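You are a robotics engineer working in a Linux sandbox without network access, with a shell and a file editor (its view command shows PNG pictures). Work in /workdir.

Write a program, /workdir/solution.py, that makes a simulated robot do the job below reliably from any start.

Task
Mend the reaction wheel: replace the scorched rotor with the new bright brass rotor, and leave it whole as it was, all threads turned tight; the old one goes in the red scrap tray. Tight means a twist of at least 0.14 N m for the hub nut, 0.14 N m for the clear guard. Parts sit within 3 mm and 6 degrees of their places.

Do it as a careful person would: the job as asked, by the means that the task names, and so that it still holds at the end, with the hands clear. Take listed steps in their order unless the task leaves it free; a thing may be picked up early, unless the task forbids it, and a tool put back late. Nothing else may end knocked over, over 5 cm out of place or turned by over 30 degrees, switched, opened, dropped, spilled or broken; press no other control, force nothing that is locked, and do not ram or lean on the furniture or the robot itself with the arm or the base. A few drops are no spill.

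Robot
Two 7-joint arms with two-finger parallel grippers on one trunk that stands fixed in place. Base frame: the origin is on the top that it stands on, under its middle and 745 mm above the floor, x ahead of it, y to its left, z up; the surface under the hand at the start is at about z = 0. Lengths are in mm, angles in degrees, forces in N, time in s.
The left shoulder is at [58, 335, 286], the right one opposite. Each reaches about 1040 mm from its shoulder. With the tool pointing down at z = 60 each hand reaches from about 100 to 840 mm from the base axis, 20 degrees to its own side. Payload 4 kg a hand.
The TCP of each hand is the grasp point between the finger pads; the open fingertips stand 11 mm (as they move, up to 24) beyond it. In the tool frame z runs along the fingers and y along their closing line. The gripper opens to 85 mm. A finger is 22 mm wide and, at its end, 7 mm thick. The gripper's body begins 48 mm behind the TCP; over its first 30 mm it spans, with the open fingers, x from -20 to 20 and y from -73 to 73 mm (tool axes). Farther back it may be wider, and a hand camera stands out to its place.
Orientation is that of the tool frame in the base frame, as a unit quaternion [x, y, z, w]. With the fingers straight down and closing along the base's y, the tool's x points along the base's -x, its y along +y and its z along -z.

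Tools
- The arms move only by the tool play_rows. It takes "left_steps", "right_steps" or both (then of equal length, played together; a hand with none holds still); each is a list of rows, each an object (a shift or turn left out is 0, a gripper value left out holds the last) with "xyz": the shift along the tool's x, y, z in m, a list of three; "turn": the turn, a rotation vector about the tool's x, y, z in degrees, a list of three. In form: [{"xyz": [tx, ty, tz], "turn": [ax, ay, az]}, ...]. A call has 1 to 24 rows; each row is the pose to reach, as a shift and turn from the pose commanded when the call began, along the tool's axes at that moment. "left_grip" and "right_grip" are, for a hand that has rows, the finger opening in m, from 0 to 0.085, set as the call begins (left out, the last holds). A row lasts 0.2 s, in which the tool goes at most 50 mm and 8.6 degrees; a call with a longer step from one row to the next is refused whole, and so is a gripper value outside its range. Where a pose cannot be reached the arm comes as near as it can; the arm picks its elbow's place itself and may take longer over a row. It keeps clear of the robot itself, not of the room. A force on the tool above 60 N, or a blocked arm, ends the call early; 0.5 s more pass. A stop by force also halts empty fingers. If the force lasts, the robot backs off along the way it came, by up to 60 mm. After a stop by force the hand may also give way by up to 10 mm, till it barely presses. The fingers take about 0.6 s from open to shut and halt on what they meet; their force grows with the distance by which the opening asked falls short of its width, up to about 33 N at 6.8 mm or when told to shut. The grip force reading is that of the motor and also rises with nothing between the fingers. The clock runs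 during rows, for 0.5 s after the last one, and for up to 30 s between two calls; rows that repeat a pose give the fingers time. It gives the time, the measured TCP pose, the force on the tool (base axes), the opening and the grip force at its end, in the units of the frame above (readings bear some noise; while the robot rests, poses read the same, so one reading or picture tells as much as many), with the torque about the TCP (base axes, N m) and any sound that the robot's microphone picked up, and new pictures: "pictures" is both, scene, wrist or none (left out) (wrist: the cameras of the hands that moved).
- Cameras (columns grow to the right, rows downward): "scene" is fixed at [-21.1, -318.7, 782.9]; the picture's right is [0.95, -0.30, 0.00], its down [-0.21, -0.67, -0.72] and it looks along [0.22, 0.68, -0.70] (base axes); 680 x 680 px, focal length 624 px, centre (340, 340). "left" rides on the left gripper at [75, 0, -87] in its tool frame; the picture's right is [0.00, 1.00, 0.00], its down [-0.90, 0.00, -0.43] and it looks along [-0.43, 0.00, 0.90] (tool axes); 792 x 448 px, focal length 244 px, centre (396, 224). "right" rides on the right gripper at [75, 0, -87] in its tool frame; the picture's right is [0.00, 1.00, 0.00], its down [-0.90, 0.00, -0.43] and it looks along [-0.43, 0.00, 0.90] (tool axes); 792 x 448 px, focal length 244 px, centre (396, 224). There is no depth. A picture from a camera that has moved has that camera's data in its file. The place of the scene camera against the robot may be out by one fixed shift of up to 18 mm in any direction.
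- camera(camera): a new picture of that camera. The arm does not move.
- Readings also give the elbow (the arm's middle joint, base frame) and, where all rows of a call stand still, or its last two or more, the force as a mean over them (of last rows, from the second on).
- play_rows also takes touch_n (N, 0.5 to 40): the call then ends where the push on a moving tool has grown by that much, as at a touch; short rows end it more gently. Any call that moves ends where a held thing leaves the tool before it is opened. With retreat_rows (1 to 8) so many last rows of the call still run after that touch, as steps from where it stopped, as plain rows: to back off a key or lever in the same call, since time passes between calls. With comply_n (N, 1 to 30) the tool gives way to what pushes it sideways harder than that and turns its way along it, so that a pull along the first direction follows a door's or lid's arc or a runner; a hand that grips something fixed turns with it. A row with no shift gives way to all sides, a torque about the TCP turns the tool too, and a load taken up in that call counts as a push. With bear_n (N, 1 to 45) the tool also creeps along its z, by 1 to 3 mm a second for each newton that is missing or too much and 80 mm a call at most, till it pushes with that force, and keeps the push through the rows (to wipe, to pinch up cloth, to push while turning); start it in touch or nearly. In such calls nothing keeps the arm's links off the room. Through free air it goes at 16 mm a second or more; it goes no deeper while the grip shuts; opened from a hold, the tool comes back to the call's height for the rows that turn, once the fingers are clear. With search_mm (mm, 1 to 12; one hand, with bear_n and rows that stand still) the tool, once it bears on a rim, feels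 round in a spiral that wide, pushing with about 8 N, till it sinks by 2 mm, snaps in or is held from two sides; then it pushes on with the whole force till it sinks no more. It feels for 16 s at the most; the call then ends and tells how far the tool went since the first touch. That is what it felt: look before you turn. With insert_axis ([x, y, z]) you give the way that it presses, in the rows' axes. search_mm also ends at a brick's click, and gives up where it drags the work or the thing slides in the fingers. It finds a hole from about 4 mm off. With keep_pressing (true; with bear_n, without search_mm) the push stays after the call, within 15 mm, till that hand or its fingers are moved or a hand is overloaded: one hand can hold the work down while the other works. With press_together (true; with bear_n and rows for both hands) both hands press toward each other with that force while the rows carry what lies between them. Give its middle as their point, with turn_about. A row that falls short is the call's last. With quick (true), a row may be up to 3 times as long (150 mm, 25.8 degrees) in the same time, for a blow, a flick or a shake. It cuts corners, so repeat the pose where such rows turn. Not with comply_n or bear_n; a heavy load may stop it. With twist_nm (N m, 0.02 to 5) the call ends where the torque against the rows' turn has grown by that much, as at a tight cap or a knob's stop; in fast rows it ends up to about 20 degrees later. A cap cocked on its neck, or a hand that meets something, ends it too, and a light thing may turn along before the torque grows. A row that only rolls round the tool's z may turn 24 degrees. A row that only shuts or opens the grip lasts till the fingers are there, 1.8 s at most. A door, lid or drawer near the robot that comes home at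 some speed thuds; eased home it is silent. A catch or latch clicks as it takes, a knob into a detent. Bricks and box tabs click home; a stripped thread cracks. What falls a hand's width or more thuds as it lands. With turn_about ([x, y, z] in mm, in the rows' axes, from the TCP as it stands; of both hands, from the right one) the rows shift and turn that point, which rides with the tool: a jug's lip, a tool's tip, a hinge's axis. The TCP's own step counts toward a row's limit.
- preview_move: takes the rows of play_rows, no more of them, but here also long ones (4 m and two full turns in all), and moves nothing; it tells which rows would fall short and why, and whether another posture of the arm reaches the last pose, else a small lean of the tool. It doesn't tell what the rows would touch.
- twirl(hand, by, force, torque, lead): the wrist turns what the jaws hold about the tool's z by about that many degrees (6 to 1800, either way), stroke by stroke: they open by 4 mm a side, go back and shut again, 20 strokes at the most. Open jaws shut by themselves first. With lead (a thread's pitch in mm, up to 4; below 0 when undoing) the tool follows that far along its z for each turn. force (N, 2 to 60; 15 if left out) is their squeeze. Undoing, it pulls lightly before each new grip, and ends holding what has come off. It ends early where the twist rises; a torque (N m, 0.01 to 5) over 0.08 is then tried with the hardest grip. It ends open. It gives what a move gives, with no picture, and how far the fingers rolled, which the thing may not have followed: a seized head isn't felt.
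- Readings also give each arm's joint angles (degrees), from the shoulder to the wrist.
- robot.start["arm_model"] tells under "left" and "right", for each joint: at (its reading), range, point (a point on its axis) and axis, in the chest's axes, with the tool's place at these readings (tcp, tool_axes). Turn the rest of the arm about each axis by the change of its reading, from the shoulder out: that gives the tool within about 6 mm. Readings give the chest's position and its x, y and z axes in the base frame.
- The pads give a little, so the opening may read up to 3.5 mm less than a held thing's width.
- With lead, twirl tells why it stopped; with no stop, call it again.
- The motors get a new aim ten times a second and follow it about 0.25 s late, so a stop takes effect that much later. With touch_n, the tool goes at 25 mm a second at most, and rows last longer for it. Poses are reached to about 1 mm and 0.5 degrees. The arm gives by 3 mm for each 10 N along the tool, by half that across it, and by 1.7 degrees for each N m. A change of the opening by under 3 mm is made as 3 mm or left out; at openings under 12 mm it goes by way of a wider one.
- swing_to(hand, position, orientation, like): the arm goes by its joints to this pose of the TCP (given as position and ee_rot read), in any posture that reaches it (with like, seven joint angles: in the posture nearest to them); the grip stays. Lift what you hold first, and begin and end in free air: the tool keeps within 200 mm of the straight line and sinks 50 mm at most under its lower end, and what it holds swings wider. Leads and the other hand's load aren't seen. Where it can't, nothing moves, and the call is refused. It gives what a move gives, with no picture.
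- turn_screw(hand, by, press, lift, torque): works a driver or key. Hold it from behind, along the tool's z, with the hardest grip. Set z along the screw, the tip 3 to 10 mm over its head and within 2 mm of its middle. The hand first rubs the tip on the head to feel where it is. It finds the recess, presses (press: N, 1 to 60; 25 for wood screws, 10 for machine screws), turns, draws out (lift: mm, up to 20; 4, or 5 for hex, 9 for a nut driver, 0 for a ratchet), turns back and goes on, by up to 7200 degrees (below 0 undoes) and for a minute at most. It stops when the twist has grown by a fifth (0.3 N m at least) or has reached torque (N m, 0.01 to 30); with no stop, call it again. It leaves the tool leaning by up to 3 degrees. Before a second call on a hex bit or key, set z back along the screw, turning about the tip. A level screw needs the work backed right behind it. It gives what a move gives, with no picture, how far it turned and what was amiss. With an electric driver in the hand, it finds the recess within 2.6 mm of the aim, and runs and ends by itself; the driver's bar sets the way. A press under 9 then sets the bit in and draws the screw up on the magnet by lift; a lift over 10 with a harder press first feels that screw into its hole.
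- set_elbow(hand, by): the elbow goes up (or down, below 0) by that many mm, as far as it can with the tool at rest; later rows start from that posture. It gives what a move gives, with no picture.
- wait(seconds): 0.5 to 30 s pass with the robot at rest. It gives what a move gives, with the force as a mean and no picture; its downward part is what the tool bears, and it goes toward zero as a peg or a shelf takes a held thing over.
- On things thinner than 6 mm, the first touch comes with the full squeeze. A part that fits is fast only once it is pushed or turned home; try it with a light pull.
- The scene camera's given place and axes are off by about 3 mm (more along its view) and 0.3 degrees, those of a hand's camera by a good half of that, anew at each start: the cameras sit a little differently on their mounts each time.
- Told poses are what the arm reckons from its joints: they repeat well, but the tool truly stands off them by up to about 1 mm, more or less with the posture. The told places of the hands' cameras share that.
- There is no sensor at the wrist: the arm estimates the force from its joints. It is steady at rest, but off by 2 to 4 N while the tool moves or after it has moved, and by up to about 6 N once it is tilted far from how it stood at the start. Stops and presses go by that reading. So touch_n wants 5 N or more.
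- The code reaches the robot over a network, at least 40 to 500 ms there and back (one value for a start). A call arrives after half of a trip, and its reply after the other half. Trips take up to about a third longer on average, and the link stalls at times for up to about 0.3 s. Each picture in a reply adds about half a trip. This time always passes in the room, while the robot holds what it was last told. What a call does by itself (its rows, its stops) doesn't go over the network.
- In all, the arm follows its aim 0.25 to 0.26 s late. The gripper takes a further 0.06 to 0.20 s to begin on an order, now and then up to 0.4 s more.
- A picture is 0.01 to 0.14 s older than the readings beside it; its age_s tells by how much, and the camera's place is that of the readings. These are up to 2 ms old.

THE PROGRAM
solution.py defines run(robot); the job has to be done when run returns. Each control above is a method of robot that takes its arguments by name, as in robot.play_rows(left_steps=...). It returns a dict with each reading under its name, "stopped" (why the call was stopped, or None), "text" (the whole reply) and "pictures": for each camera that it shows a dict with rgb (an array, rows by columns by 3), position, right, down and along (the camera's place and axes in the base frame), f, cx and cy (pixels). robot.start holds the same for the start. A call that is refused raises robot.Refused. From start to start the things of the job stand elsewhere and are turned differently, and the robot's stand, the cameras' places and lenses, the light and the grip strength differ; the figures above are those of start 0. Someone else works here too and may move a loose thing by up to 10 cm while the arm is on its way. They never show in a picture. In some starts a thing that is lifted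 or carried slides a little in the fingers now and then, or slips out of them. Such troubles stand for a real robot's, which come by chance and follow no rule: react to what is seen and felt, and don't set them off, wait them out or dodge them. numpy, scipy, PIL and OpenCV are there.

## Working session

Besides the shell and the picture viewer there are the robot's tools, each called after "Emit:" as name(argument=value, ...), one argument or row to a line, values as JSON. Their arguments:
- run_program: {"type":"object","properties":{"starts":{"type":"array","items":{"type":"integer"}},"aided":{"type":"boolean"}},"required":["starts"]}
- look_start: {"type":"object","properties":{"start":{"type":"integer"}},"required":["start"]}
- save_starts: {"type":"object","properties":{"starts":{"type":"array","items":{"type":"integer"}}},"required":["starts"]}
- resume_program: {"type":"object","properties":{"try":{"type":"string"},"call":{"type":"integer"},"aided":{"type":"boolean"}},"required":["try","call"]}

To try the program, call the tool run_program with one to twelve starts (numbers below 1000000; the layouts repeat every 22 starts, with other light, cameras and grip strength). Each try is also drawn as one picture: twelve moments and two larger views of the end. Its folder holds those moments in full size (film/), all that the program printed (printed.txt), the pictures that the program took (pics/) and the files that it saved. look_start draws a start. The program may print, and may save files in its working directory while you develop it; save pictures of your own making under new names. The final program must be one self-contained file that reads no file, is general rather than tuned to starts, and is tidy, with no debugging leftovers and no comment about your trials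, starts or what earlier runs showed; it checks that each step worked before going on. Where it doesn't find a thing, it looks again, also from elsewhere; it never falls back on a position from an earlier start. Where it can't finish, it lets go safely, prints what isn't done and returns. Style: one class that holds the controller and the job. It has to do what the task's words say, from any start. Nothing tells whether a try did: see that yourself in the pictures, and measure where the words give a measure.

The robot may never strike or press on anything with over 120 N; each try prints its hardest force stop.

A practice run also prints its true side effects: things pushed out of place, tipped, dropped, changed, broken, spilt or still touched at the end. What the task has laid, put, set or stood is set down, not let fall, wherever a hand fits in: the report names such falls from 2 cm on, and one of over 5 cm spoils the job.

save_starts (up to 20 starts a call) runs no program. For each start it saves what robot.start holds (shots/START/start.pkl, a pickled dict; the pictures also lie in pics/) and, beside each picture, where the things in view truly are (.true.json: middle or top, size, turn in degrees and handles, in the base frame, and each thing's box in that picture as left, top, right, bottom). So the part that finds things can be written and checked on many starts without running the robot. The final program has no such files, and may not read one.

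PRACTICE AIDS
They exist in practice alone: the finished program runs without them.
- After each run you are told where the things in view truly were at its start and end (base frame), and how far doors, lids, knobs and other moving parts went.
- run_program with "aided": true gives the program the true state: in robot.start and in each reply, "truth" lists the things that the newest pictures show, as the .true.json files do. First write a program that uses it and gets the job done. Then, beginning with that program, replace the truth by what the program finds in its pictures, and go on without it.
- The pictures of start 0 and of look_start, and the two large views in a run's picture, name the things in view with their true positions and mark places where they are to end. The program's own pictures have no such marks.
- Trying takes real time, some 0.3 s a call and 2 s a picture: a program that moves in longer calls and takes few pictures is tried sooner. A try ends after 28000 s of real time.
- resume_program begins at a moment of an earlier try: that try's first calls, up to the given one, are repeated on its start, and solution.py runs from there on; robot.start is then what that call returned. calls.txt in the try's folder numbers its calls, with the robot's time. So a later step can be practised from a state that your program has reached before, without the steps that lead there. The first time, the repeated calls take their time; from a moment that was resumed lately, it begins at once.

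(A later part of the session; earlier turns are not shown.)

```bash
cd /workdir && ls dev && cat dev/build.sh && cat dev/p_0head.py dev/p_1motion.py
```

```text
base0.py
build.sh
common.py
data.py
dbg.py
dbg_survey.py
f.sh
log.sh
p_0head.py
p_1motion.py
p_2vision.py
p_3look.py
p_4skills.py
p_5job.py
sheet.py
t1.py
t10.py
t11.py
t12.py
t13.py
t14.py
t2.py
t3.py
t4.py
t5.py
t6.py
t7.py
t8.py
t9.py
vs.py
cd /workdir; cat dev/p_*.py $1 > solution.py; python3 -m py_compile solution.py && rm -rf __pycache__ && wc -l solution.py
"""Mend the reaction wheel: swap the scorched rotor for the brass one and close the wheel up again.

Lengths are in mm and angles in degrees, in the robot's base frame.
"""
import itertools
from collections import namedtuple

import cv2
import numpy as np
from scipy.optimize import least_squares
from scipy.spatial.transform import Rotation

# width: where it is gripped; tip: height of the fingertips over its foot; seat: its foot on the wheel;
# pitch and thread: pitch and length of its thread, if it has one.
Part = namedtuple("Part", "radius height width tip seat pitch thread")
PARTS = {
    "guard": Part(45, 86, 34, 71.5, 12, 1.5, 5),
    "nut": Part(12, 12, 23, 1.5, 59, 1.25, 8),
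    "disc": Part(18, 13, 22, 4.0, 46, 0, 0),
    "scorched rotor": Part(28, 16, 56, 1.8, 30, 0, 0),
    "brass rotor": Part(28, 16, 56, 1.8, 30, 0, 0),
}
OLD, NEW = "scorched rotor", "brass rotor"
PLATE_TOP, SHAFT_TOP, TRAY_FLOOR = 12, 68, 4
SCREW_RADIUS, SCREW_TOP = 70.71, 13.4

# The leaflet is a board that leans back; its drawings are given across and up its face, from the middle of its
# foot (the wheel from above) and from there (the other dark ones, with their radius).
LEAFLET_HALF, LEAFLET_LEAN, LEAFLET_RISE, LEAFLET_FOOT = 210, 29.5, 266, 195
LEAFLET_EYE = 126, 68
LEAFLET_MARKS = (-152, 50, 14), (-278, 31, 9), (-77, 144, 14), (24, 146, 13)

# Mixes of the logarithms of red, green and blue.
TINTS = {"light": (0.33, 0.33, 0.33), "dark": (-0.33, -0.33, -0.33), "pale": (0.6, 0.6, -0.5),
         "red": (1, -0.8, -0.2), "yellow": (0.2, 0.8, -1), "brown": (-0.4, 0.6, -1)}
# A round thing as it looks: its tint at one radius differs from that at another; the heights of its foot and top.
Blob = namedtuple("Blob", "tint inside outside foot top")
TRAY = Blob("red", 40, 96, 0, 30)
BLOBS = {
    "guard": Blob("light", 43.5, 50, 3, 6),
    "nut": Blob("red", 8, 16, 0, 12),
    "disc": Blob("dark", 9, 22, 0, 7),
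    "scorched rotor": Blob("brown", 22, 34, 0, 16),
    "brass rotor": Blob("yellow", 22, 34, 0, 16),
}
# The round outlines that each part shows from above: their radius, and their lower and upper edge.
RIMS = {"guard": ((17.2, 70, 86), (44.3, 0, 66)), "nut": ((11.8, 0, 12),), "disc": ((18, 0, 3),),
        "scorched rotor": ((28, 0, 16),), "brass rotor": ((28, 0, 16),)}

HANDS = ("left", "right")
UPPER_ARM, FOREARM, HAND = 420.8, 314.4, 309.5
NEAREST, FARTHEST = 256, 726
CAMERA_OFFSET = 75
# Heights: of a resting hand, of an empty hand over the closed wheel, of a part's foot over the shaft.
HIGH, OVER_WHEEL, OVER_SHAFT = 400, 135, 88
TABLE_MIDDLE, TABLE_REACH = (100, 0), 680
# The twist (N m) at which a thread is left, and how far the hand presses down while it turns.
TWIST, PRESS = 0.35, 3
# The outline of a finger and half the palm in the hand's own picture, from its centre, in focal lengths.
OPEN_FINGER = np.array([(32, 11), (48, 11), (66, 32), (82, 35), (118, 47), (146, 95), (0, 95), (0, 63), (40, 63), (45, 53),
                        (32, 32)]) / 100
SHUT_FINGER = np.array([(-2, 4), (10, 4), (17, 22), (37, 27), (72, 48), (142, 95), (0, 95), (0, 63), (0, 63), (0, 53),
                        (-2, 32)]) / 100

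# A pose: the TCP, the heading of the hand's camera side, and the lean of the tool about its closing line.
Pose = namedtuple("Pose", "at heading lean")
View = namedtuple("View", "hand position axes f centre logs")


class Trouble(Exception):
    """A step did not work out."""


class Dropped(Trouble):
    """The held part left the fingers."""


def wrap(angle, period=360):
    return (angle + period / 2) % period - period / 2


def unit(angle):
    return np.stack([np.cos(np.radians(angle)), np.sin(np.radians(angle))], -1)


def bearing(vector):
    vector = np.asarray(vector)
    return np.degrees(np.arctan2(vector[..., 1], vector[..., 0]))


def local(points, place):
    """The x and y of points in the frame of a place (x, y, turn)."""
    shift = points[..., :2] - place[:2]
    return shift @ unit(place[2]), shift @ unit(place[2] + 90)


class Mender:
    """The controller of both arms, the vision and the job."""

    def __init__(self, robot):
        self.robot = robot
        self.now = robot.start
        chest = np.array(self.now["chest position"], float)
        self.shoulder = {hand: chest + [*self.now["arm_model"][hand]["point"][0][:2], 0] for hand in HANDS}
        self.aim = {hand: self.measured(hand) for hand in HANDS}
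        self.pose = {hand: Pose(at, float(bearing(turn.apply([1, 0, 0]))), 0) for hand, (at, turn) in self.aim.items()}
        self.mount = {hand: np.zeros(6) for hand in HANDS}
        self.far, self.near = sorted(HANDS, key=lambda hand: abs(self.pose[hand].at[1]))
        self.hand = self.main = self.span = None
        self.held, self.offset = None, 0
        self.wheel = self.tray = self.leaflet = None
        self.stack = ["scorched rotor", "disc", "nut", "guard"]
        self.rise = {"nut": 0.0, "guard": 0.0}
        self.tight = set()
        self.loose = {}
        self.table = None
        self.barred = []

    # ---------------------------------------------------------------- readings and rows

    def reading(self, name):
        return self.now[f"{self.hand}_{name}"]

    def measured(self, hand):
        return np.array(self.now[f"{hand}_position"], float), Rotation.from_quat(self.now[f"{hand}_ee_rot"])

    def rows(self, places, turns):
        """The rows that lead from the commanded pose through these tool poses."""
        at, turn = self.aim[self.hand]
        shifts = turn.inv().apply(places - at) / 1000
        rolls = (turn.inv() * turns).as_rotvec(degrees=True)
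        return [{"xyz": shift.tolist(), "turn": roll.tolist()} for shift, roll in zip(shifts, rolls)]

    def play(self, places, turns, opening=None, free=True, **limits):
        """Play tool poses, one a row, and keep track of the commanded pose. Returns why it stopped, or None."""
        hand, first = self.hand, 0
        at, turn = self.aim[hand]
        swing = (turn.inv() * turns[0]).as_rotvec(degrees=True)
        extra = int(max(np.linalg.norm(places[0] - at) / 49, np.hypot(*swing[:2]) / 3, abs(swing[2]) / 20))
        if extra:
            shares = np.arange(1, extra + 2)[:-1, None] / (extra + 1)
            places = np.r_[at + shares * (places[0] - at), places]
            turns = Rotation.concatenate([turn * Rotation.from_rotvec(shares * swing, degrees=True), turns])
        while first < len(places):
            count = int(np.ceil((len(places) - first) / np.ceil((len(places) - first) / 24)))
            swept = np.degrees((self.aim[hand][1].inv() * turns[first:first + count]).magnitude())
            count = max(1, int(np.argmax(np.append(swept, 180) > 170)))
            last = first + count - 1
            order = {f"{hand}_steps": self.rows(places[first:last + 1], turns[first:last + 1]), **limits}
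            if opening is not None:
                order[f"{hand}_grip"] = opening / 1000
            length = np.linalg.norm(places[last] - self.aim[hand][0])
            self.now = self.robot.play_rows(**order)
            at, turn = self.measured(hand)
            stop = self.now["stopped"] or ("out of reach" if "out of reach" in self.now["text"] else None)
            if stop:
                self.aim[hand] = at, turn
            else:
                gain = min(0.3 + length / 400, 0.9) if free else 0
                error = (turns[last].inv() * turn).as_rotvec()
                self.aim[hand] = (places[last] + gain * (at - places[last]),
                                  turns[last] * Rotation.from_rotvec(error * min(gain, 0.4)))
            if self.held and opening is None and (
                    "left the tool" in (stop or "") or self.reading("gripper_width") < PARTS[self.held].width - 6):
                self.resync()
                raise Dropped(f"the {self.held} left the fingers")
            if stop:
                self.resync()
                return stop
            first = last + 1
        return None

    def resync(self):
        """Take the measured place and heading as the hand's pose, after a move that ended early."""
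        at, turn = self.measured(self.hand)
        self.pose[self.hand] = Pose(at, float(bearing(turn.apply([0, 1, 0])) + 90), self.pose[self.hand].lean)

    def grip(self, opening):
        """Set the opening with the hand at rest, and return the width that is read."""
        at, turn = self.aim[self.hand]
        self.play(np.array([at, at]), Rotation.concatenate([turn, turn]), opening=opening, free=False)
        return self.reading("gripper_width")

    # ---------------------------------------------------------------- the arm's shape and the room

    @staticmethod
    def fingertip(opening):
        """How far the fingertips stand beyond the TCP."""
        return np.interp(opening, [0, 28, 42, 56, 70, 85], [24.2, 23.8, 22.3, 19.8, 16, 11])

    def polar(self, hand, pose):
        """A pose as bearing and distance from the arm's foot, height, roll of the wrist, and lean."""
        shift = pose.at[:2] - self.shoulder[hand][:2]
        azimuth = bearing(shift)
        return np.array([azimuth, np.hypot(*shift), pose.at[2], wrap(pose.heading - azimuth), pose.lean])

    def tool_poses(self, hand, polar):
        """Tool places and turns for polar poses, and the tilt that was added to bring the wrist in reach."""
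        azimuth, radius, height, roll, lean = np.atleast_2d(polar).T
        places = np.c_[self.shoulder[hand][:2] + radius[:, None] * unit(azimuth), height]
        upright = Rotation.from_euler("ZXY", np.c_[azimuth + roll, np.full_like(roll, 180), lean], degrees=True)
        across = np.c_[unit(azimuth + 90), np.zeros_like(roll)]
        tilt = np.zeros_like(roll)
        for _ in range(8):
            turns = Rotation.from_rotvec(across * tilt[:, None], degrees=True) * upright
            span = np.linalg.norm(places - HAND * turns.apply([0, 0, 1]) - self.shoulder[hand], axis=1)
            tilt = np.clip(tilt + (np.clip(span, NEAREST, FARTHEST) - span) / 5.4, -35, 35)
        return places, turns, tilt

    def elbows(self, hand, wrists):
        """Where the elbow stands, at its highest, for these wrist places."""
        line = wrists - self.shoulder[hand]
        span = np.linalg.norm(line, axis=1, keepdims=True)
        line = line / span
        up = [0, 0, 1] - line * line[:, 2:]
        along = (span ** 2 + UPPER_ARM ** 2 - FOREARM ** 2) / (2 * span)
        rise = np.sqrt(np.maximum(UPPER_ARM ** 2 - along ** 2, 0))
        return self.shoulder[hand] + along * line + rise * up / np.linalg.norm(up, axis=1, keepdims=True)

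    def hand_balls(self, opening):
        """Balls (x, y, z, radius) in the tool frame that cover the hand."""
        tip, half = self.fingertip(opening), opening / 2
        balls = [(0, 0, -75, 34), (0, 0, -105, 40), (-40, 0, -100, 24), (84, 0, -97, 23), (55, 0, -112, 14)]
        balls += [(0, 0, z, 41) for z in (-140, -180, -220, -260)] + [(0, 0, -HAND, 54)]
        for side in (-1, 1):
            balls += [(0, side * (half - 1), tip - 11, 11), (0, side * (half + 2), tip - 28, 13),
                      (0, side * (half + 10), tip - 60, 21), (0, side * (44 + half / 5), -90, 21),
                      (58, side * 24, -145, 26)]
        return np.array(balls, float)

    def rest_pose(self, hand):
        """Where an idle hand waits: drawn in, or turned outward if its arm stands among the work."""
        if hand != self.near:
            return self.lookout(hand)
        side = np.sign(self.shoulder[hand][1])
        return Pose(np.array([self.shoulder[hand][0], self.shoulder[hand][1] + 310 * side, HIGH]), 90 * side, 0)

    def lookout(self, hand):
        """The pose from which a hand's camera sees the table around the arm's foot."""
        return Pose(np.array([230, 250 * np.sign(self.shoulder[hand][1]), HIGH]), 0, 0)

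    @staticmethod
    def outside(*overshoots):
        """The distance to a solid, from how far a point lies beyond each of its pairs of faces."""
        overshoots = np.array(np.broadcast_arrays(*overshoots))
        return np.linalg.norm(np.maximum(overshoots, 0), axis=0) + np.minimum(overshoots.max(0), 0)

    @staticmethod
    def off_line(points, one, other):
        line = np.subtract(other, one)
        share = np.clip((points - one) @ line / (line @ line), 0, 1)
        return np.linalg.norm(points - one - share[..., None] * line, axis=-1)

    def off_robot(self, hand, points):
        """The distance from points to the mast and to the other arm at rest."""
        x, y, z = np.moveaxis(points, -1, 0)
        other = HANDS[hand == "left"]
        shoulder = self.shoulder[other]
        elbow = self.elbows(other, self.rest_pose(other).at[None] + [0, 0, HAND])[0]
        return np.min([
            self.outside(np.hypot(x, y) - 51, z - 50),
            self.outside(np.hypot(x, y) - 42, z - 90),
            self.outside(abs(x + 25) - 98, abs(y) - 29, abs(z - 99) - 10),
            self.outside(np.hypot(x + 85, y) - 37, abs(z - 108) - 19),
            self.off_line(points, (-3, 0, 100), (-200, 0, 900)) - 22,
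            self.off_line(points, shoulder * [1, 1, 0], shoulder) - 49,
            self.off_line(points, shoulder - [0, 0, 25], elbow) - 62], axis=0)

    def solids(self):
        """The radius and top of each round thing on the wheel's axis."""
        parts = [(PARTS[name].radius, PARTS[name].seat + self.rise.get(name, 0) + PARTS[name].height) for name in self.stack]
        return [(41, 22), (22, 30), (5, SHAFT_TOP)] + parts

    def support(self, xy):
        """The height of what a loose part would lie on at this place."""
        x, y = local(xy, self.wheel)
        if max(abs(x), abs(y)) < 60:
            return max([PLATE_TOP] + [top for radius, top in self.solids() if np.hypot(x, y) < radius])
        x, y = local(xy, self.tray)
        return TRAY_FLOOR if abs(x) < 63 and abs(y) < 48 else 0

    def off_things(self, points, skip=()):
        """The distance from points to the things on the table, but for those to skip."""
        z = points[..., 2]
        gaps = [np.full(z.shape, 999.0)]
        if self.leaflet is not None:
            x, y = local(points, self.leaflet)
            face = np.stack([-y, z], -1) @ unit(LEAFLET_LEAN)
            gaps.append(self.outside(abs(x) - LEAFLET_HALF, np.maximum(face, y - LEAFLET_FOOT), z - LEAFLET_RISE) - 12)
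        if self.tray is not None and "tray" not in skip:
            x, y = local(points, self.tray)
            gaps.append(self.outside(abs(self.outside(abs(x) - 63, abs(y) - 48)) - 3, z - 30))
        if self.wheel is not None and "wheel" not in skip:
            x, y = local(points, self.wheel)
            gaps.append(self.outside(abs(x) - 60, abs(y) - 60, z - PLATE_TOP - 2))
            gaps += [self.outside(np.hypot(x, y) - radius, z - top) for radius, top in self.solids()]
        for name, foot in self.loose.items():
            if name not in skip and name != self.held:
                out = np.linalg.norm(points[..., :2] - foot[:2], axis=-1)
                gaps.append(self.outside(out - PARTS[name].radius, z - foot[2] - PARTS[name].height))
        return np.min(gaps, axis=0)

    def clearance(self, hand, polar, opening, load=None, skip=()):
        """For each polar pose: the least gap around the arm and its load, and the tilt that the pose needs."""
        places, turns, tilt = self.tool_poses(hand, polar)
        balls = self.hand_balls(opening)
        if load:
            part = PARTS[load]
            foot = self.fingertip(part.width) + part.tip
            balls = np.r_[balls, [(*(part.radius - 6) * unit(a), foot - 6, 6) for a in range(0, 360, 30)],
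                          [(0, 0, foot - 6, 6)]]
        points = places[:, None] + np.einsum("nij,kj->nki", turns.as_matrix(), balls[:, :3])
        shoulder = self.shoulder[hand]
        own = self.off_line(points, shoulder * [1, 1, 0], shoulder) - 60
        gaps = np.min([self.off_robot(hand, points), self.off_things(points, skip), own], axis=0) - balls[:, 3]
        wrists = places - HAND * turns.apply([0, 0, 1])
        elbows = self.elbows(hand, wrists)
        share = np.linspace(0, 0.8, 5)[:, None]
        links = np.concatenate([elbows[:, None] + share * (end - elbows)[:, None] for end in (wrists, shoulder)], 1)
        link_gaps = np.minimum(self.off_robot(hand, links), self.off_things(links)) - 48
        return np.minimum(gaps.min(1), link_gaps.min(1)), tilt

    # ---------------------------------------------------------------- moves

    def timed(self, way, step, roll_step=8.0, ease=True):
        """Tool poses along a polar way, one a row, of at most step mm each and gentle at both ends."""
        fine = np.concatenate([np.linspace(one, other, 30) for one, other in zip(way, way[1:])])
        places, turns, _ = self.tool_poses(self.hand, fine)
        cost = np.maximum(np.linalg.norm(np.diff(places, axis=0), axis=1) / step,
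                          np.degrees((turns[:-1].inv() * turns[1:]).magnitude()) / roll_step)
        clock = np.r_[0, np.cumsum(cost + 1e-9)]
        ramp = [0.3, 0.65] if ease and clock[-1] > 2.5 else []
        beats = np.array(ramp + [1] * max(1, int(np.ceil(clock[-1] - 2 * sum(ramp)))) + ramp[::-1])
        times = np.cumsum(beats) / beats.sum() * clock[-1]
        return self.tool_poses(self.hand, np.array([np.interp(times, clock, column) for column in fine.T]).T)[:2]

    def reachable(self, way):
        """Whether the robot itself finds this polar way in reach."""
        places, turns = self.timed(way, 60, 25, ease=False)
        keep = np.unique(np.linspace(0, len(places) - 1, min(len(places), 24)).round().astype(int))
        at, turn = self.aim[self.hand]
        swept = np.degrees((turn.inv() * turns[keep]).magnitude())
        keep = keep[:max(1, int(np.argmax(np.append(swept, 180) > 170)))]
        try:
            reply = self.robot.preview_move(**{f"{self.hand}_steps": self.rows(places[keep], turns[keep])})
        except self.robot.Refused:
            return True
        return "fall short" not in reply["text"]

    def routes(self, goal):
        """The polar ways from the hand's pose to a goal that keep clear of everything, the best first."""
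        start, end = self.polar(self.hand, self.pose[self.hand]), self.polar(self.hand, goal)
        floor = max(start[2], end[2])
        ways = [[start, end]]
        for top in [floor] + [z for z in (floor + 40, floor + 90, 310, HIGH) if z > floor + 20]:
            rise, fall = (np.r_[pose[:2], top, pose[3:]] for pose in (start, end))
            ways.append([start, rise, fall, end])
            for bulge in (0, -90, 90, -200):
                for first, second in ((0.25, 0.75), (0.02, 0.5), (0.5, 0.98)):
                    out, back = rise + first * (fall - rise), rise + second * (fall - rise)
                    out[3], back[3] = rise[3], fall[3]
                    for via in (out, back):
                        via[1] = np.clip(via[1] + bulge, 200, 700)
                    ways.append([start, rise, out, back, fall, end])
        opening = max(self.reading("gripper_width"), 20)
        ranked = []
        for way in ways:
            fine = np.concatenate([np.linspace(one, other, 120 // (len(way) - 1)) for one, other in zip(way, way[1:])])
            gaps, tilt = self.clearance(self.hand, fine, opening, self.held)
            if gaps.min() < min(3, gaps[0] - 1, gaps[-1] - 1) or abs(tilt).max() > 30:
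                continue
            places = self.tool_poses(self.hand, fine)[0]
            steps = np.linalg.norm(np.diff(places, axis=0), axis=1) + 0.6 * abs(np.diff(fine[:, 3]))
            ranked.append((steps @ (1 + np.clip(25 - gaps[1:], 0, 25) ** 2 / 40 + abs(tilt[1:]) / 15), len(ranked), way))
        return [way for _, _, way in sorted(ranked)]

    def travel(self, goal, then=None, opening=None):
        """Go to a pose by a clear route, from which the pose "then" must be in reach too. Returns whether it did."""
        onward = [] if then is None else [self.polar(self.hand, then)]
        for _ in range(2):
            way = next((way for way in self.routes(goal)[:5] if self.reachable(way + onward)), None)
            if way is None:
                break
            stop = self.play(*self.timed(way, 24 if self.held else 45), opening=opening)
            if stop is None:
                self.pose[self.hand] = goal
                return True
            if stop != "out of reach":
                raise Trouble("the arm met something on its way")
        return False

    def shift(self, goal, step=20, roll_step=8.0, **options):
        """Go straight to a pose near by. Returns why the move stopped, or None."""
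        way = [self.polar(self.hand, self.pose[self.hand]), self.polar(self.hand, goal)]
        stop = self.play(*self.timed(way, step, roll_step, ease=step > 5), **options)
        if stop is None:
            self.pose[self.hand] = goal
        return stop

    def settle(self, goal, step=20, **options):
        """Go straight to a pose near by, and try again till the hand stands within half a millimetre of it."""
        for _ in range(3):
            stop = self.shift(goal, step, **options)
            if stop or np.linalg.norm((self.measured(self.hand)[0] - goal.at) * [1, 1, 0.5]) < 0.6:
                break
        return stop

    def raised(self, by, pose=None):
        pose = pose or self.pose[self.hand]
        return pose._replace(at=pose.at + [0, 0, by])

    def use(self, hand):
        """Make this the working hand; the other one goes to rest first."""
        if self.hand not in (None, hand):
            self.rest()
        self.hand = hand

    def rest(self):
        goal = self.rest_pose(self.hand)
        if np.linalg.norm(self.pose[self.hand].at - goal.at) > 5:
            if not self.travel(goal):
                raise Trouble(f"the {self.hand} hand has no clear way to its rest")
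            self.square_up()

    def square_up(self):
        """Bring the arm back into its upright plane, with the hand high in free air."""
        hand = self.hand
        at, turn = self.aim[hand]
        azimuth, _, _, roll, _ = self.polar(hand, self.pose[hand])
        wrist = at - HAND * turn.apply([0, 0, 1])
        elbow = self.elbows(hand, wrist[None])[0]
        if np.linalg.norm(self.reading("elbow") - elbow) < 30:
            return
        upper, fore, tool = (bearing([link[2], link[:2] @ unit(azimuth)]) % 360
                             for link in (elbow - self.shoulder[hand], wrist - elbow, at - wrist))
        sense = np.sign(self.robot.start["arm_model"][hand]["axis"][0][2])
        like = [sense * azimuth, wrap(upper), 0, wrap(fore - upper), 0, wrap(tool - fore), sense * roll]
        try:
            self.now = self.robot.swing_to(hand=hand, position=at.tolist(), orientation=turn.as_quat().tolist(),
                                           like=[float(angle) for angle in like])
        except self.robot.Refused:
            return
        self.aim[hand] = self.measured(hand)

    # ---------------------------------------------------------------- where and how to take a part

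    def grasp_pose(self, name, foot, heading, lean=0):
        """The pose in which the hand holds a part whose foot is at this place."""
        part = PARTS[name]
        sine, cosine = np.sin(np.radians(lean)), np.cos(np.radians(lean))
        back = self.fingertip(part.width)
        ahead = (back - 6) * sine + (self.offset if name == self.held else 0)
        return Pose(np.array([*foot[:2] - ahead * unit(heading),
                              foot[2] + part.tip + 11 * abs(sine) + back * cosine]), heading, lean)

    def wheel_pose(self, name, rise, heading):
        """The pose in which the hand holds a part on the wheel's axis, so far over its seat."""
        return self.grasp_pose(name, np.array([*self.wheel[:2], PARTS[name].seat + rise]), heading)

    def grasps(self, hand, name, foot, leans=(0, 10, -10, 20, -20, 30, -30), skip=(), spare=14):
        """The clear ways for a hand to hold a part at this place, as (cost, pose), the best first."""
        azimuth = bearing(foot[:2] - self.shoulder[hand][:2])
        poses = [self.grasp_pose(name, foot, azimuth + roll, lean) for lean in leans for roll in range(-150, 151, 10)]
        low = np.array([self.polar(hand, pose) for pose in poses])
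        found = [self.clearance(hand, low + [0, 0, rise, 0, 0], PARTS[name].width + spare, skip=(name, *skip))
                 for rise in (0, 30, 60)]
        gaps, tilt = np.min([gap for gap, _ in found], axis=0), found[0][1]
        costs = np.clip(20 - gaps, 0, 20) + abs(low[:, 4]) + abs(low[:, 3]) / 30
        return [(costs[k], poses[k]) for k in np.argsort(costs) if gaps[k] > 2 and abs(tilt[k]) < 0.2]

    def stroke_ranges(self, hand):
        """The ranges of headings through which a hand can turn over the wheel, as (worth, low, high), the best first."""
        rolls = np.arange(-140, 141, 10)
        azimuth = bearing(self.wheel[:2] - self.shoulder[hand][:2])
        gaps = np.full(len(rolls), 999.0)
        for name, rise in (("guard", 0), ("guard", 10), ("nut", 0), ("disc", 0)):
            polar = [self.polar(hand, self.wheel_pose(name, rise, azimuth + roll)) for roll in rolls]
            gap, tilt = self.clearance(hand, np.array(polar), PARTS[name].width + 14, skip=("wheel",))
            gaps = np.minimum(gaps, np.where(abs(tilt) < 0.2, gap, -1))
        return sorted(((size * 10 + min(gaps[k:k + size + 1].min(), 25) * 2 - abs(rolls[k] + size * 5) / 4,
                        azimuth + rolls[k], azimuth + rolls[k + size])
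                       for size in (15, 12, 9, 6) for k in range(len(rolls) - size) if gaps[k:k + size + 1].min() > 4),
                      reverse=True)
```

```bash
cd /workdir && cat dev/p_2vision.py
```

```text
    # ---------------------------------------------------------------- pictures

    def snap(self):
        """A new view from the working hand's camera, with what the hand and its load hide blanked out."""
        return self.view(self.hand, self.robot.camera(camera=self.hand)["pictures"][self.hand])

    def view(self, hand, picture):
        axes = np.stack([picture[axis] for axis in ("right", "down", "along")], 1)
        view = View(hand, np.array(picture["position"], float), axes, picture["f"],
                    np.array([picture["cx"], picture["cy"]]) - 0.5, np.log(picture["rgb"].astype(np.float32) + 12))
        opening = self.now[f"{hand}_gripper_width"]
        finger = (SHUT_FINGER + (OPEN_FINGER - SHUT_FINGER) * opening / 85) * view.f
        outlines = [view.centre + finger, view.centre + finger * [-1, 1]]
        if self.held:
            part, (at, turn) = PARTS[self.held], self.measured(hand)
            rim = [(*(part.radius + 3) * unit(angle), self.fingertip(opening) + part.tip + z)
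                   for angle in range(0, 360, 20) for z in (2, -part.height)]
            outlines.append(cv2.convexHull(np.float32(self.project(view, at + turn.apply(rim)))))
        for outline in outlines:
            cv2.fillPoly(view.logs, [np.int32(outline)], (np.nan,) * 3)
        return view

    def project(self, view, points, mount=None):
        """The pixels of points in a view, allowing for how the camera sits on its mount."""
        mount = self.mount[view.hand] if mount is None else mount
        axes = view.axes @ Rotation.from_rotvec(mount[3:], degrees=True).as_matrix()
        kind = np.asarray(points).dtype.type
        rays = (points - kind(view.position + view.axes @ mount[:3])) @ kind(axes)
        return kind(view.centre) + kind(view.f) * rays[..., :2] / np.maximum(rays[..., 2:], 1)

    def sample(self, view, image, points):
        """The values of a view's image at points of the room; NaN where they aren't seen."""
        pixels = np.float32(self.project(view, points)).reshape(len(points), -1, 2)
        values = cv2.remap(image, pixels, None, cv2.INTER_LINEAR, borderValue=(np.nan,) * 4)
        return values.reshape(points.shape[:-1] + image.shape[2:])

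    @staticmethod
    def shade(view, tint, blur=1.5):
        """One mix of a view's log colours as a grey image, blurred by about so many mm on the table."""
        return cv2.GaussianBlur(view.logs @ np.float32(TINTS[tint]), (0, 0), blur * view.f / view.position[2])

    @staticmethod
    def grid(middle, reach, step, height=0.0):
        """A square of points on a level plane."""
        line = np.arange(-round(reach / step), round(reach / step) + 1) * step
        x, y = np.meshgrid(middle[0] + line, middle[1] + line, indexing="ij")
        return np.float32(np.stack([x, y, np.full_like(x, height, float)], -1))

    @staticmethod
    def peaks(scores, apart, count):
        """The indices of the highest scores that lie some cells apart."""
        scores = np.float32(np.nan_to_num(scores, nan=-9))
        tops = np.argwhere(scores >= cv2.dilate(scores, np.ones((2 * apart + 1,) * 2, np.uint8)))
        return [tuple(top) for top in tops[np.argsort(-scores[tuple(tops.T)])[:count]]]

    # ---------------------------------------------------------------- finders

    def blobs(self, views, blob, middle, reach, count=6):
        """Round things that stand out from what is around them, as (score, xy), the best first."""
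        cells = self.grid(middle, reach, np.clip((blob.outside - blob.inside) / 3, 2 if reach < 200 else 3.5, 6))
        around = np.float32(np.c_[unit(np.arange(0, 360, 22.5)), np.zeros(16)])
        scores = 0
        for view in views:
            image = self.shade(view, blob.tint)
            facing = (view.position - cells) @ around.T > blob.outside
            edges = cells[:, :, None] + blob.outside * around
            edges[..., 2] = np.where(facing, blob.foot, blob.top)
            contrast = (self.sample(view, image, cells[:, :, None] + blob.inside * around + [0, 0, blob.top])
                        - self.sample(view, image, edges))
            ranked = np.sort(np.nan_to_num(np.clip(contrast, -0.2, 1), nan=-0.2), axis=-1)
            scores = scores + np.maximum(ranked[..., 3:9].mean(-1), 0)
        scores = cv2.GaussianBlur(np.float32(scores), (0, 0), 1)
        return [(scores[top], np.float64(cells[top][:2])) for top in self.peaks(scores, 6, count)]

    def matches(self, looks, stencil, guess, reach, step, turns, count=1):
        """The places (x, y, turn) at which a stencil of (x, y, z, value) fits the images, as (score, place)."""
        cells = self.grid(guess, reach, step)
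        scores = np.zeros((len(turns), *cells.shape[:2]))
        for score, turn in zip(scores, turns):
            points = cells[:, :, None] + np.float32(Rotation.from_euler("z", turn, degrees=True).apply(stencil[:, :3]))
            for view, image in looks:
                values = self.sample(view, image, points)
                seen = np.float32(np.isfinite(values))
                values, share = np.nan_to_num(values), np.maximum(seen.sum(-1, keepdims=True), 1)
                values = (values - values.sum(-1, keepdims=True) / share) * seen
                wanted = (np.float32(stencil[:, 3]) - (seen @ np.float32(stencil[:, 3:])) / share) * seen
                spread = ((values ** 2).sum(-1) + 0.01 * len(stencil)) * ((wanted ** 2).sum(-1) + 1e-3)
                score += np.maximum((values * wanted).sum(-1) / np.sqrt(spread), 0) ** 3 * seen.mean(-1)
        best = scores.max(0)
        return [(best[top], np.array([*cells[top][:2], turns[scores[:, top[0], top[1]].argmax()]], float))
                for top in self.peaks(best, 4, count)]

    def refined(self, looks, stencil, place, reach, swing):
        """The best fit of a stencil near a place, as (score, place), found in ever finer steps."""
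        while True:
            score, place = self.matches(looks, stencil, place, reach, reach / 4, place[2] + np.linspace(-1, 1, 7) * swing)[0]
            if reach < 3:
                return score, place
            reach, swing = reach / 2.5, swing / 2.5

    def find_wheel(self, views, middle, reach):
        """The wheel's plate, known by the bright screws in its dark blue corners, as (score, place)."""
        looks = [(view, self.shade(view, "pale", 1.0 if view.position[2] > 350 else 1.6)) for view in views]
        cells, turns = self.grid(middle, reach + SCREW_RADIUS, 2.5, SCREW_TOP), np.arange(0, 90, 3)
        votes = np.zeros((len(turns), *cells.shape[:2]), np.float32)
        for view, image in looks:
            flat = np.nan_to_num(self.sample(view, image, cells), nan=9)
            dots = cv2.morphologyEx(flat, cv2.MORPH_TOPHAT, cv2.getStructuringElement(cv2.MORPH_ELLIPSE, (7, 7)))
            dots = cv2.dilate(np.minimum(dots, 0.4), np.ones((2, 2), np.uint8))
            for vote, turn in zip(votes, turns):
                shifts = np.round(SCREW_RADIUS * unit(turn + np.arange(45, 360, 90)) / 2.5).astype(int)
                four = np.array([np.roll(dots, -shift, (0, 1)) for shift in shifts])
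                vote += np.maximum(four.sum(0) - 2 * four.max(0), 0)
        quarter = [(50, 50, SCREW_TOP, 3)]
        for x, y, z, value in ((56, 42, 12, 0), (44, 42, 12, 0), (54, 30, 12, 0), (54, 14, 12, 0), (72, 45, 6, 1), (72, 15, 6, 1)):
            quarter += [(x, y, z, value), (y, x, z, value)]
        stencil = np.array([(x * a, y * b, z, value) for x, y, z, value in quarter for a in (-1, 1) for b in (-1, 1)])
        found = [self.matches(looks, stencil, cells[top], 4, 2, turns[votes[:, top[0], top[1]].argmax()] + np.arange(-2, 3, 2))[0]
                 for top in self.peaks(votes.max(0), 3, 50)]
        return self.refined(looks, stencil, max(found, key=lambda fit: fit[0])[1], 4, 3)

    def find_tray(self, views, middle, reach):
        """The red tray, as (score, place)."""
        stencil = []
        for inset, value in ((10, 1), (4, 1), (-4, 0), (-10, 0)):
            for share in np.linspace(-0.85, 0.85, 5):
                for side, (z, taper) in itertools.product((-1, 1), ((30, 0), (3, 2))):
                    stencil += [(side * (65 - taper - inset), share * 50, z, value),
                                (share * 65, side * (50 - taper - inset), z, value)]
        stencil = np.array(stencil)
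        looks = [(view, np.minimum(self.shade(view, "red"), 0.6)) for view in views]
        found = [self.matches(looks, stencil, xy, 30, 6, np.arange(0, 180, 12))[0]
                 for _, xy in self.blobs(views, TRAY, middle, reach, count=3)]
        return self.refined(looks, stencil, max(found, key=lambda fit: fit[0])[1], 6, 8)

    def find_leaflet(self, views, middle, reach):
        """The leaflet, known by its drawing of the wheel from above and the other dark drawings, as (score, place)."""
        eye = [(4, 0, 0), (-4, 0, 0)] + [(*26 * unit(a), 1) for a in range(0, 360, 60)] + [(*(46 + a % 90 / 4) * unit(a), 0) for a in range(0, 360, 45)]
        face = eye + [(*radius * unit(a), value) for radius, value in ((9, 0), (19, 1), (33, 1), (43, 0))
                      for a in range(0, 360, 45)]
        for share, side, (out, value) in itertools.product((-40, -15, 15, 40), (-1, 1), ((47, 0), (57, 1))):
            face += [(side * out, share, value), (share, side * out, value)]
        for u, v, radius in LEAFLET_MARKS:
            face += [(*(u, v) + out * unit(a), value) for out, value in ((radius - 5, 0), (radius + 7, 1))
                     for a in range(0, 360, 60)]
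        lean = np.radians(LEAFLET_LEAN)
        stencil = np.array([(u, v * np.sin(lean), (v + LEAFLET_EYE[1]) * np.cos(lean), value) for u, v, value in face])
        looks = [(view, self.shade(view, "light", 2)) for view in views]
        rough = self.matches(looks, stencil[:len(eye)], middle, reach, 7, np.arange(0, 360, 20), count=20)
        found = [self.matches(looks, stencil, place, 9, 3, place[2] + np.arange(-36, 37, 3))[0] for _, place in rough]
        score, place = self.refined(looks, stencil, max(found, key=lambda fit: fit[0])[1], 4, 3)
        place[:2] -= LEAFLET_EYE[0] * unit(place[2]) + LEAFLET_EYE[1] * np.sin(lean) * unit(place[2] + 90)
        return score, place

    # ---------------------------------------------------------------- fine measures

    def screw_fits(self, view, middle, reach, step):
        """A grid on the plate's level, and how much the view looks like a screw's head at each cell."""
        out = np.hypot(*np.moveaxis(self.grid((0, 0), 6, step)[..., :2], -1, 0))
        head = cv2.GaussianBlur(np.float32(np.select([out < 1.7, out < 4], [0, 1], 0.3)), (0, 0), 0.6 / step)
        cells, rim = self.grid(middle, reach + 6, step, SCREW_TOP), len(head) // 2
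        patch = self.sample(view, np.exp(view.logs).mean(-1), cells)
        seen = cv2.blur(np.float32(np.isfinite(patch)), head.shape)[rim:-rim, rim:-rim] > 0.85
        if seen.any():
            patch = np.nan_to_num(patch, nan=np.nanmedian(patch))
            seen = seen * cv2.matchTemplate(patch, head, cv2.TM_CCOEFF_NORMED)
        return cells[rim:-rim, rim:-rim], seen

    def screws(self, view, place):
        """The plate's screws that a close view shows, as (bearing on the plate, pixel)."""
        found = []
        for angle in range(45, 360, 90):
            cells, fits = self.screw_fits(view, place[:2] + SCREW_RADIUS * unit(place[2] + angle), 4, 0.2)
            if fits.max() > 0.62:
                found.append((angle, self.project(view, cells[np.unravel_index(fits.argmax(), fits.shape)])))
        return found

    def spot_wheel(self, view, place):
        """The place of a wheel that was turned (two screws must show) or moved (three), in a close view, or None."""
        cells, fits = self.screw_fits(view, place, 190, 0.5)
        dots = np.array([cells[top][:2] for top in self.peaks(fits, 8, 12) if fits[top] > 0.62], float)
        found = []
        for one, other in itertools.permutations(dots, 2):
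            for apart, aside, turn in ((100, 50, 0), (2 * SCREW_RADIUS, 0, 45)):
                if abs(np.linalg.norm(other - one) - apart) < 2.5:
                    along = bearing(other - one)
                    middle = (one + other) / 2 + aside * unit(along + 90)
                    corners = middle + SCREW_RADIUS * unit(along + turn + np.arange(45, 360, 90))
                    count = np.sum(np.linalg.norm(corners[:, None] - dots, axis=-1).min(1) < 3)
                    if count > 2 or np.linalg.norm(middle - place[:2]) < 15:
                        found.append((count, [*middle, place[2] + wrap(along + turn - place[2], 90)]))
        return np.array(max(found)[1]) if found else None

    def fit_wheel(self, views, place, calibrate=False):
        """The wheel's place from its screws in close views, or None; several views also give the camera's mount."""
        if place is None:
            return None
        seen = [(view, angle, pixel) for view in views for angle, pixel in self.screws(view, place)]
        known = self.mount[views[0].hand]
        leeway = np.array([2, 2, 2, 0.25, 0.25, 0.25]) * (1 if calibrate else 1e-3)

        def misfits(values):
            return np.concatenate([(self.project(view, [*values[:2] + SCREW_RADIUS * unit(values[2] + angle), SCREW_TOP],
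                                                 known + values[3:] * leeway) - pixel) / 0.3
                                   for view, angle, pixel in seen] + [values[3:]])

        while len(seen) >= 2 * len(views):
            fit = least_squares(misfits, np.r_[place, np.zeros(6)], loss="soft_l1", f_scale=2)
            errors = np.linalg.norm(fit.fun[:-6].reshape(-1, 2), axis=1)
            if errors.max() < 4:
                self.mount[views[0].hand] = known + fit.x[3:] * leeway * calibrate
                return fit.x[:3]
            seen.pop(errors.argmax())
        return None

    def outline(self, view, rim, foot):
        """The foot of a round part from its outline in a close view, and the share of the outline that fits."""
        radius, low, high = rim
        around, offsets = unit(np.arange(0, 360, 5)), np.arange(-4, 4.01, 0.1)
        middle, share = np.array(foot[:2], float), 0
        for _ in range(3):
            heights = foot[2] + np.where(around @ (view.position[:2] - middle) > radius, low, high)
            points = np.dstack([middle + around[:, None] * (radius + offsets)[:, None], heights[:, None] + 0 * offsets])
            colours = cv2.GaussianBlur(self.sample(view, np.exp(view.logs / 2), points), (9, 3), 3, sigmaY=3)
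            slopes = np.linalg.norm(np.gradient(colours, axis=1), axis=-1)
            good = np.isfinite(slopes).all(1)
            if good.sum() < 30:
                return foot, 0
            edges, normals = offsets[slopes[good].argmax(1)], np.c_[around, np.ones(len(around))][good]
            fit = least_squares(lambda values: np.r_[normals @ values - edges, values[2]], np.zeros(3),
                                loss="cauchy", f_scale=0.3)
            middle = middle + fit.x[:2]
            share = np.mean(abs(fit.fun[:-1]) < 0.6) * (abs(fit.x[2]) < 1.5)
        return np.array([*middle, foot[2]]), share

    def unevenness(self, view, cells):
        """How fast the colour changes at each cell of a grid on the table; NaN where it isn't seen."""
        step = cells[1, 0, 0] - cells[0, 0, 0]
        flat = self.sample(view, cv2.GaussianBlur(view.logs, (0, 0), max(0.8, 1.5 * view.f / view.position[2])), cells)
        return np.hypot(*(np.linalg.norm(slope, axis=-1) for slope in np.gradient(flat, step, axis=(0, 1))))

    def vacant(self, view, cells):
        """Whether a view shows no thing and no edge on this patch of the table."""
        return np.mean(self.unevenness(view, cells) > 0.05) < 0.01

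    def table_map(self, views):
        """A grid on the table, and for each cell how far the bare top reaches around it."""
        cells = self.grid(self.wheel, 700, 4)
        beside = abs(np.linalg.norm(cells[..., :2] - self.wheel[:2], axis=-1) - 120) < 20
        top = np.zeros(cells.shape[:2], bool)
        for view in views:
            even = cv2.erode(np.uint8(self.unevenness(view, cells) < 0.02), np.ones((3, 3), np.uint8))
            labels = cv2.connectedComponents(even, connectivity=4)[1]
            shares = np.bincount(labels[beside], minlength=2)[1:] / beside.sum()
            if shares.max() > 0.15:
                top |= labels == shares.argmax() + 1
        return cells, 4 * cv2.distanceTransform(np.uint8(top), cv2.DIST_L2, 5) + 2
```

```bash
cd /workdir && cat dev/p_3look.py
```

```text
    # ---------------------------------------------------------------- looking around

    def overview(self):
        """Views of the whole table from both hands' cameras."""
        views = []
        for hand in (self.far, self.near):
            self.use(hand)
            if hand == self.near and self.wheel is None:
                views.append(self.snap())
            if self.travel(self.lookout(hand), opening=85):
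                views.append(self.snap())
        self.rest()
        return views + [self.snap()]

    def survey(self):
        """Look over the table and find the things of the job."""
        for self.hand in (self.near, self.far):
            self.shift(self.raised(HIGH - self.pose[self.hand].at[2]), 40)
        views = self.overview()
        others = self.other_lookouts()
        while not self.recognise(views, sure=bool(others)) and others:
            for hand, pose in others[:2]:
                self.use(hand)
                if self.travel(pose):
                    views.append(self.snap())
            others = others[2:]
        for name, place in (("wheel", self.wheel), ("tray", self.tray), ("brass rotor", self.loose.get("brass rotor"))):
            if place is None:
                raise Trouble(f"the {name} is nowhere to be seen")
        self.table = self.table_map(views)

    def other_lookouts(self):
        """More poses from which to look over the table, as (hand, pose)."""
        side = np.sign(self.shoulder[self.near][1])
        return [(hand, Pose(np.array([x, y * side, HIGH]), heading * side, 0))
                for hand, x, y, heading in ((self.near, 270, 545, 45), (self.near, 330, 60, 0),
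                                            (self.far, 330, -60, 0), (self.far, 230, -250, 50))]

    def recognise(self, views, sure):
        """Take from views of the whole table what they show. Returns whether that is everything."""
        least = 0.3 if sure else 0.12
        score, place = self.find_wheel(views, TABLE_MIDDLE, TABLE_REACH)
        self.wheel = place if score > least else None
        score, place = self.find_tray(views, TABLE_MIDDLE, TABLE_REACH)
        self.tray = place if score > least else None
        score, place = self.blobs(views, BLOBS["brass rotor"], TABLE_MIDDLE, TABLE_REACH)[0]
        self.loose = {"brass rotor": np.r_[place, 0]} if score > least + 0.25 else {}
        if self.wheel is None:
            return False
        score, place = self.find_leaflet(views, self.wheel, 560)
        self.leaflet = place if score > 0.3 else None
        return bool(self.loose) and self.tray is not None and self.leaflet is not None

    def hovers(self, hand, point, pose, rises):
        """Clear poses that bring the camera over a point, so far higher than this pose, the straightest first."""
        for rise, back in itertools.product(rises, (CAMERA_OFFSET, CAMERA_OFFSET / 2, 0)):
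            goal = Pose(np.array([*point[:2] - back * unit(pose.heading), pose.at[2] + rise]), pose.heading, pose.lean)
            polar = self.polar(hand, goal)
            gap, tilt = self.clearance(hand, polar, PARTS[self.held].width if self.held else 85, self.held)
            if gap[0] > (10 if back else 2) and abs(tilt[0]) < 12 and abs(polar[3]) < 160:
                yield goal

    def hover(self, point, pose, rises=(60, 100, 160)):
        """Bring the camera over a point. Returns whether there was a way."""
        return any(self.travel(goal, opening=None if self.held else 85) for goal in self.hovers(self.hand, point, pose, rises))

    def take_stand(self):
        """Choose the hand and the range of headings for the work on the wheel, and bring the hand over it."""
        ranges = {hand: self.stroke_ranges(hand) for hand in HANDS}
        for hand in sorted((hand for hand in HANDS if ranges[hand]), key=lambda hand: -ranges[hand][0][0]):
            self.use(hand)
            for _, low, high in ranges[hand][:30]:
                above = Pose(np.array([*self.wheel[:2], OVER_WHEEL]), (low + high) / 2, 0)
                if self.travel(above, opening=85) and all(
                        self.reachable([self.polar(hand, pose) for pose in (above, above._replace(heading=end),
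                                                                            self.wheel_pose("disc", 0, end))])
                        for end in (low, high)):
                    self.main, self.span = hand, (low, high)
                    return
        raise Trouble("no hand can work on the wheel")

    def calibrate(self):
        """Measure the wheel from three sides, and with it how the working hand's camera sits on its mount."""
        for _ in range(4):
            self.take_stand()
            views, old = [], self.wheel
            for heading in (np.mean(self.span), self.span[1], self.span[0]):
                self.shift(self.pose[self.hand]._replace(heading=heading))
                views.append(self.snap())
            rough = next((place for place in (self.spot_wheel(view, old) for view in views) if place is not None), None)
            place = self.fit_wheel(views, rough, calibrate=True)
            if place is None:
                self.wheel = self.find_wheel(self.overview(), TABLE_MIDDLE, TABLE_REACH)[1]
            else:
                self.wheel = place
                if np.linalg.norm(place[:2] - old[:2]) < 15:
                    return
        raise Trouble("the wheel can't be made out from near by")

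    def see_wheel(self):
        """Measure the wheel anew from where the hand is. Returns whether its screws were seen."""
        view = self.snap()
        place = self.fit_wheel([view], self.wheel)
        if place is None:
            place = self.fit_wheel([view], self.spot_wheel(view, self.wheel))
        if place is not None:
            self.wheel = place
        return place is not None

    def sight_wheel(self, name, heading):
        """Measure the wheel from a pose that is high enough to bring this part over it, or else from beside it."""
        self.use(self.main)
        for turn, rise in ((0, 0), (0, 0), (1, 20), (-1, 20), (0, 110), (0, 0)):
            old = self.wheel
            pose = self.wheel_pose(name, OVER_SHAFT - PARTS[name].seat + rise, heading + 45 * turn)
            if (self.hover(old, pose, (0, 30)) if self.held else self.travel(pose)) and self.see_wheel():
                if np.linalg.norm(self.wheel[:2] - old[:2]) < 15:
                    return
        raise Trouble("the wheel isn't where it was")

    def see_part(self, name, middle, heights):
        """The foot of a part at one of these heights or on the wheel's axis, in a new view from here, or None."""
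        view, blob, feet = self.snap(), BLOBS[name], []
        for height in heights:
            found = self.blobs([view], blob._replace(foot=blob.foot + height, top=blob.top + height), middle, 140, count=3)
            feet += [np.r_[xy, height] for score, xy in found if score > 0.08 and self.support(xy) == height]
        if len(heights) > 1:
            feet.append(np.r_[self.wheel[:2], PARTS[name].seat + PARTS[name].thread])
        others = [foot for other, foot in self.loose.items() if other != name]
        fits = [self.outline(view, rim, foot) for foot in feet for rim in RIMS[name]
                if all(np.linalg.norm(foot[:2] - other[:2]) > 15 for other in others)]
        foot, share = max(fits, key=lambda fit: fit[1], default=(None, 0))
        return foot if share > 0.6 else None

    def sight_part(self, name, pose):
        """Look at a loose part from close above. Returns whether it lies where it was thought to."""
        old = self.loose[name]
        foot = self.see_part(name, old, [old[2]]) if self.hover(old, pose) else None
        if foot is None:
            self.seek(name)
            return False
        self.loose[name] = foot
        return np.linalg.norm(foot - old) < 12

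    def look_down(self, point, turn):
        """Bring either hand's camera high over a point, turned so far from its arm's direction."""
        for hand in sorted(HANDS, key=lambda hand: hand != self.hand):
            pose = Pose(np.array([*point[:2], 0]), bearing(point[:2] - self.shoulder[hand][:2]) + turn, 0)
            if next(self.hovers(hand, point, pose, (150, 220)), None):
                self.use(hand)
                if self.hover(point, pose, (150, 220)):
                    return True
        return False

    def guesses(self, name):
        """Places at which a lost part may be: where it was last, then wherever the whole table shows its like."""
        yield self.loose[name]
        yield from (xy for _, xy in self.blobs(self.overview(), BLOBS[name], TABLE_MIDDLE, TABLE_REACH, count=4))

    def seek(self, name):
        """Find a part that isn't where it was: it lies loose somewhere, or has gone onto the shaft."""
        heights = sorted({0, TRAY_FLOOR, PLATE_TOP, *(top for _, top in self.solids())})
        for guess in self.guesses(name):
            for turn in (0, 70, -70):
                foot = self.see_part(name, guess, heights) if self.look_down(guess, turn) else None
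                if foot is not None:
                    self.loose[name] = foot
                    if np.linalg.norm(foot[:2] - self.wheel[:2]) < 4 and foot[2] == PARTS[name].seat + PARTS[name].thread:
                        self.mounted(name)
                    return
        raise Trouble(f"the {name} is nowhere to be seen")

    def sight_tray(self, pose):
        """Look at the tray from above. Returns whether it stands where it was thought to."""
        old = self.tray
        for rises in ((110, 150), (200, 260)):
            if self.hover(old, pose, rises):
                score, place = self.find_tray([self.snap()], old, 130)
                if score > 0.12:
                    self.tray = place
                    return np.linalg.norm(place[:2] - old[:2]) < 12 and abs(wrap(place[2] - old[2], 180)) < 8
        raise Trouble("the tray isn't where it was")
```

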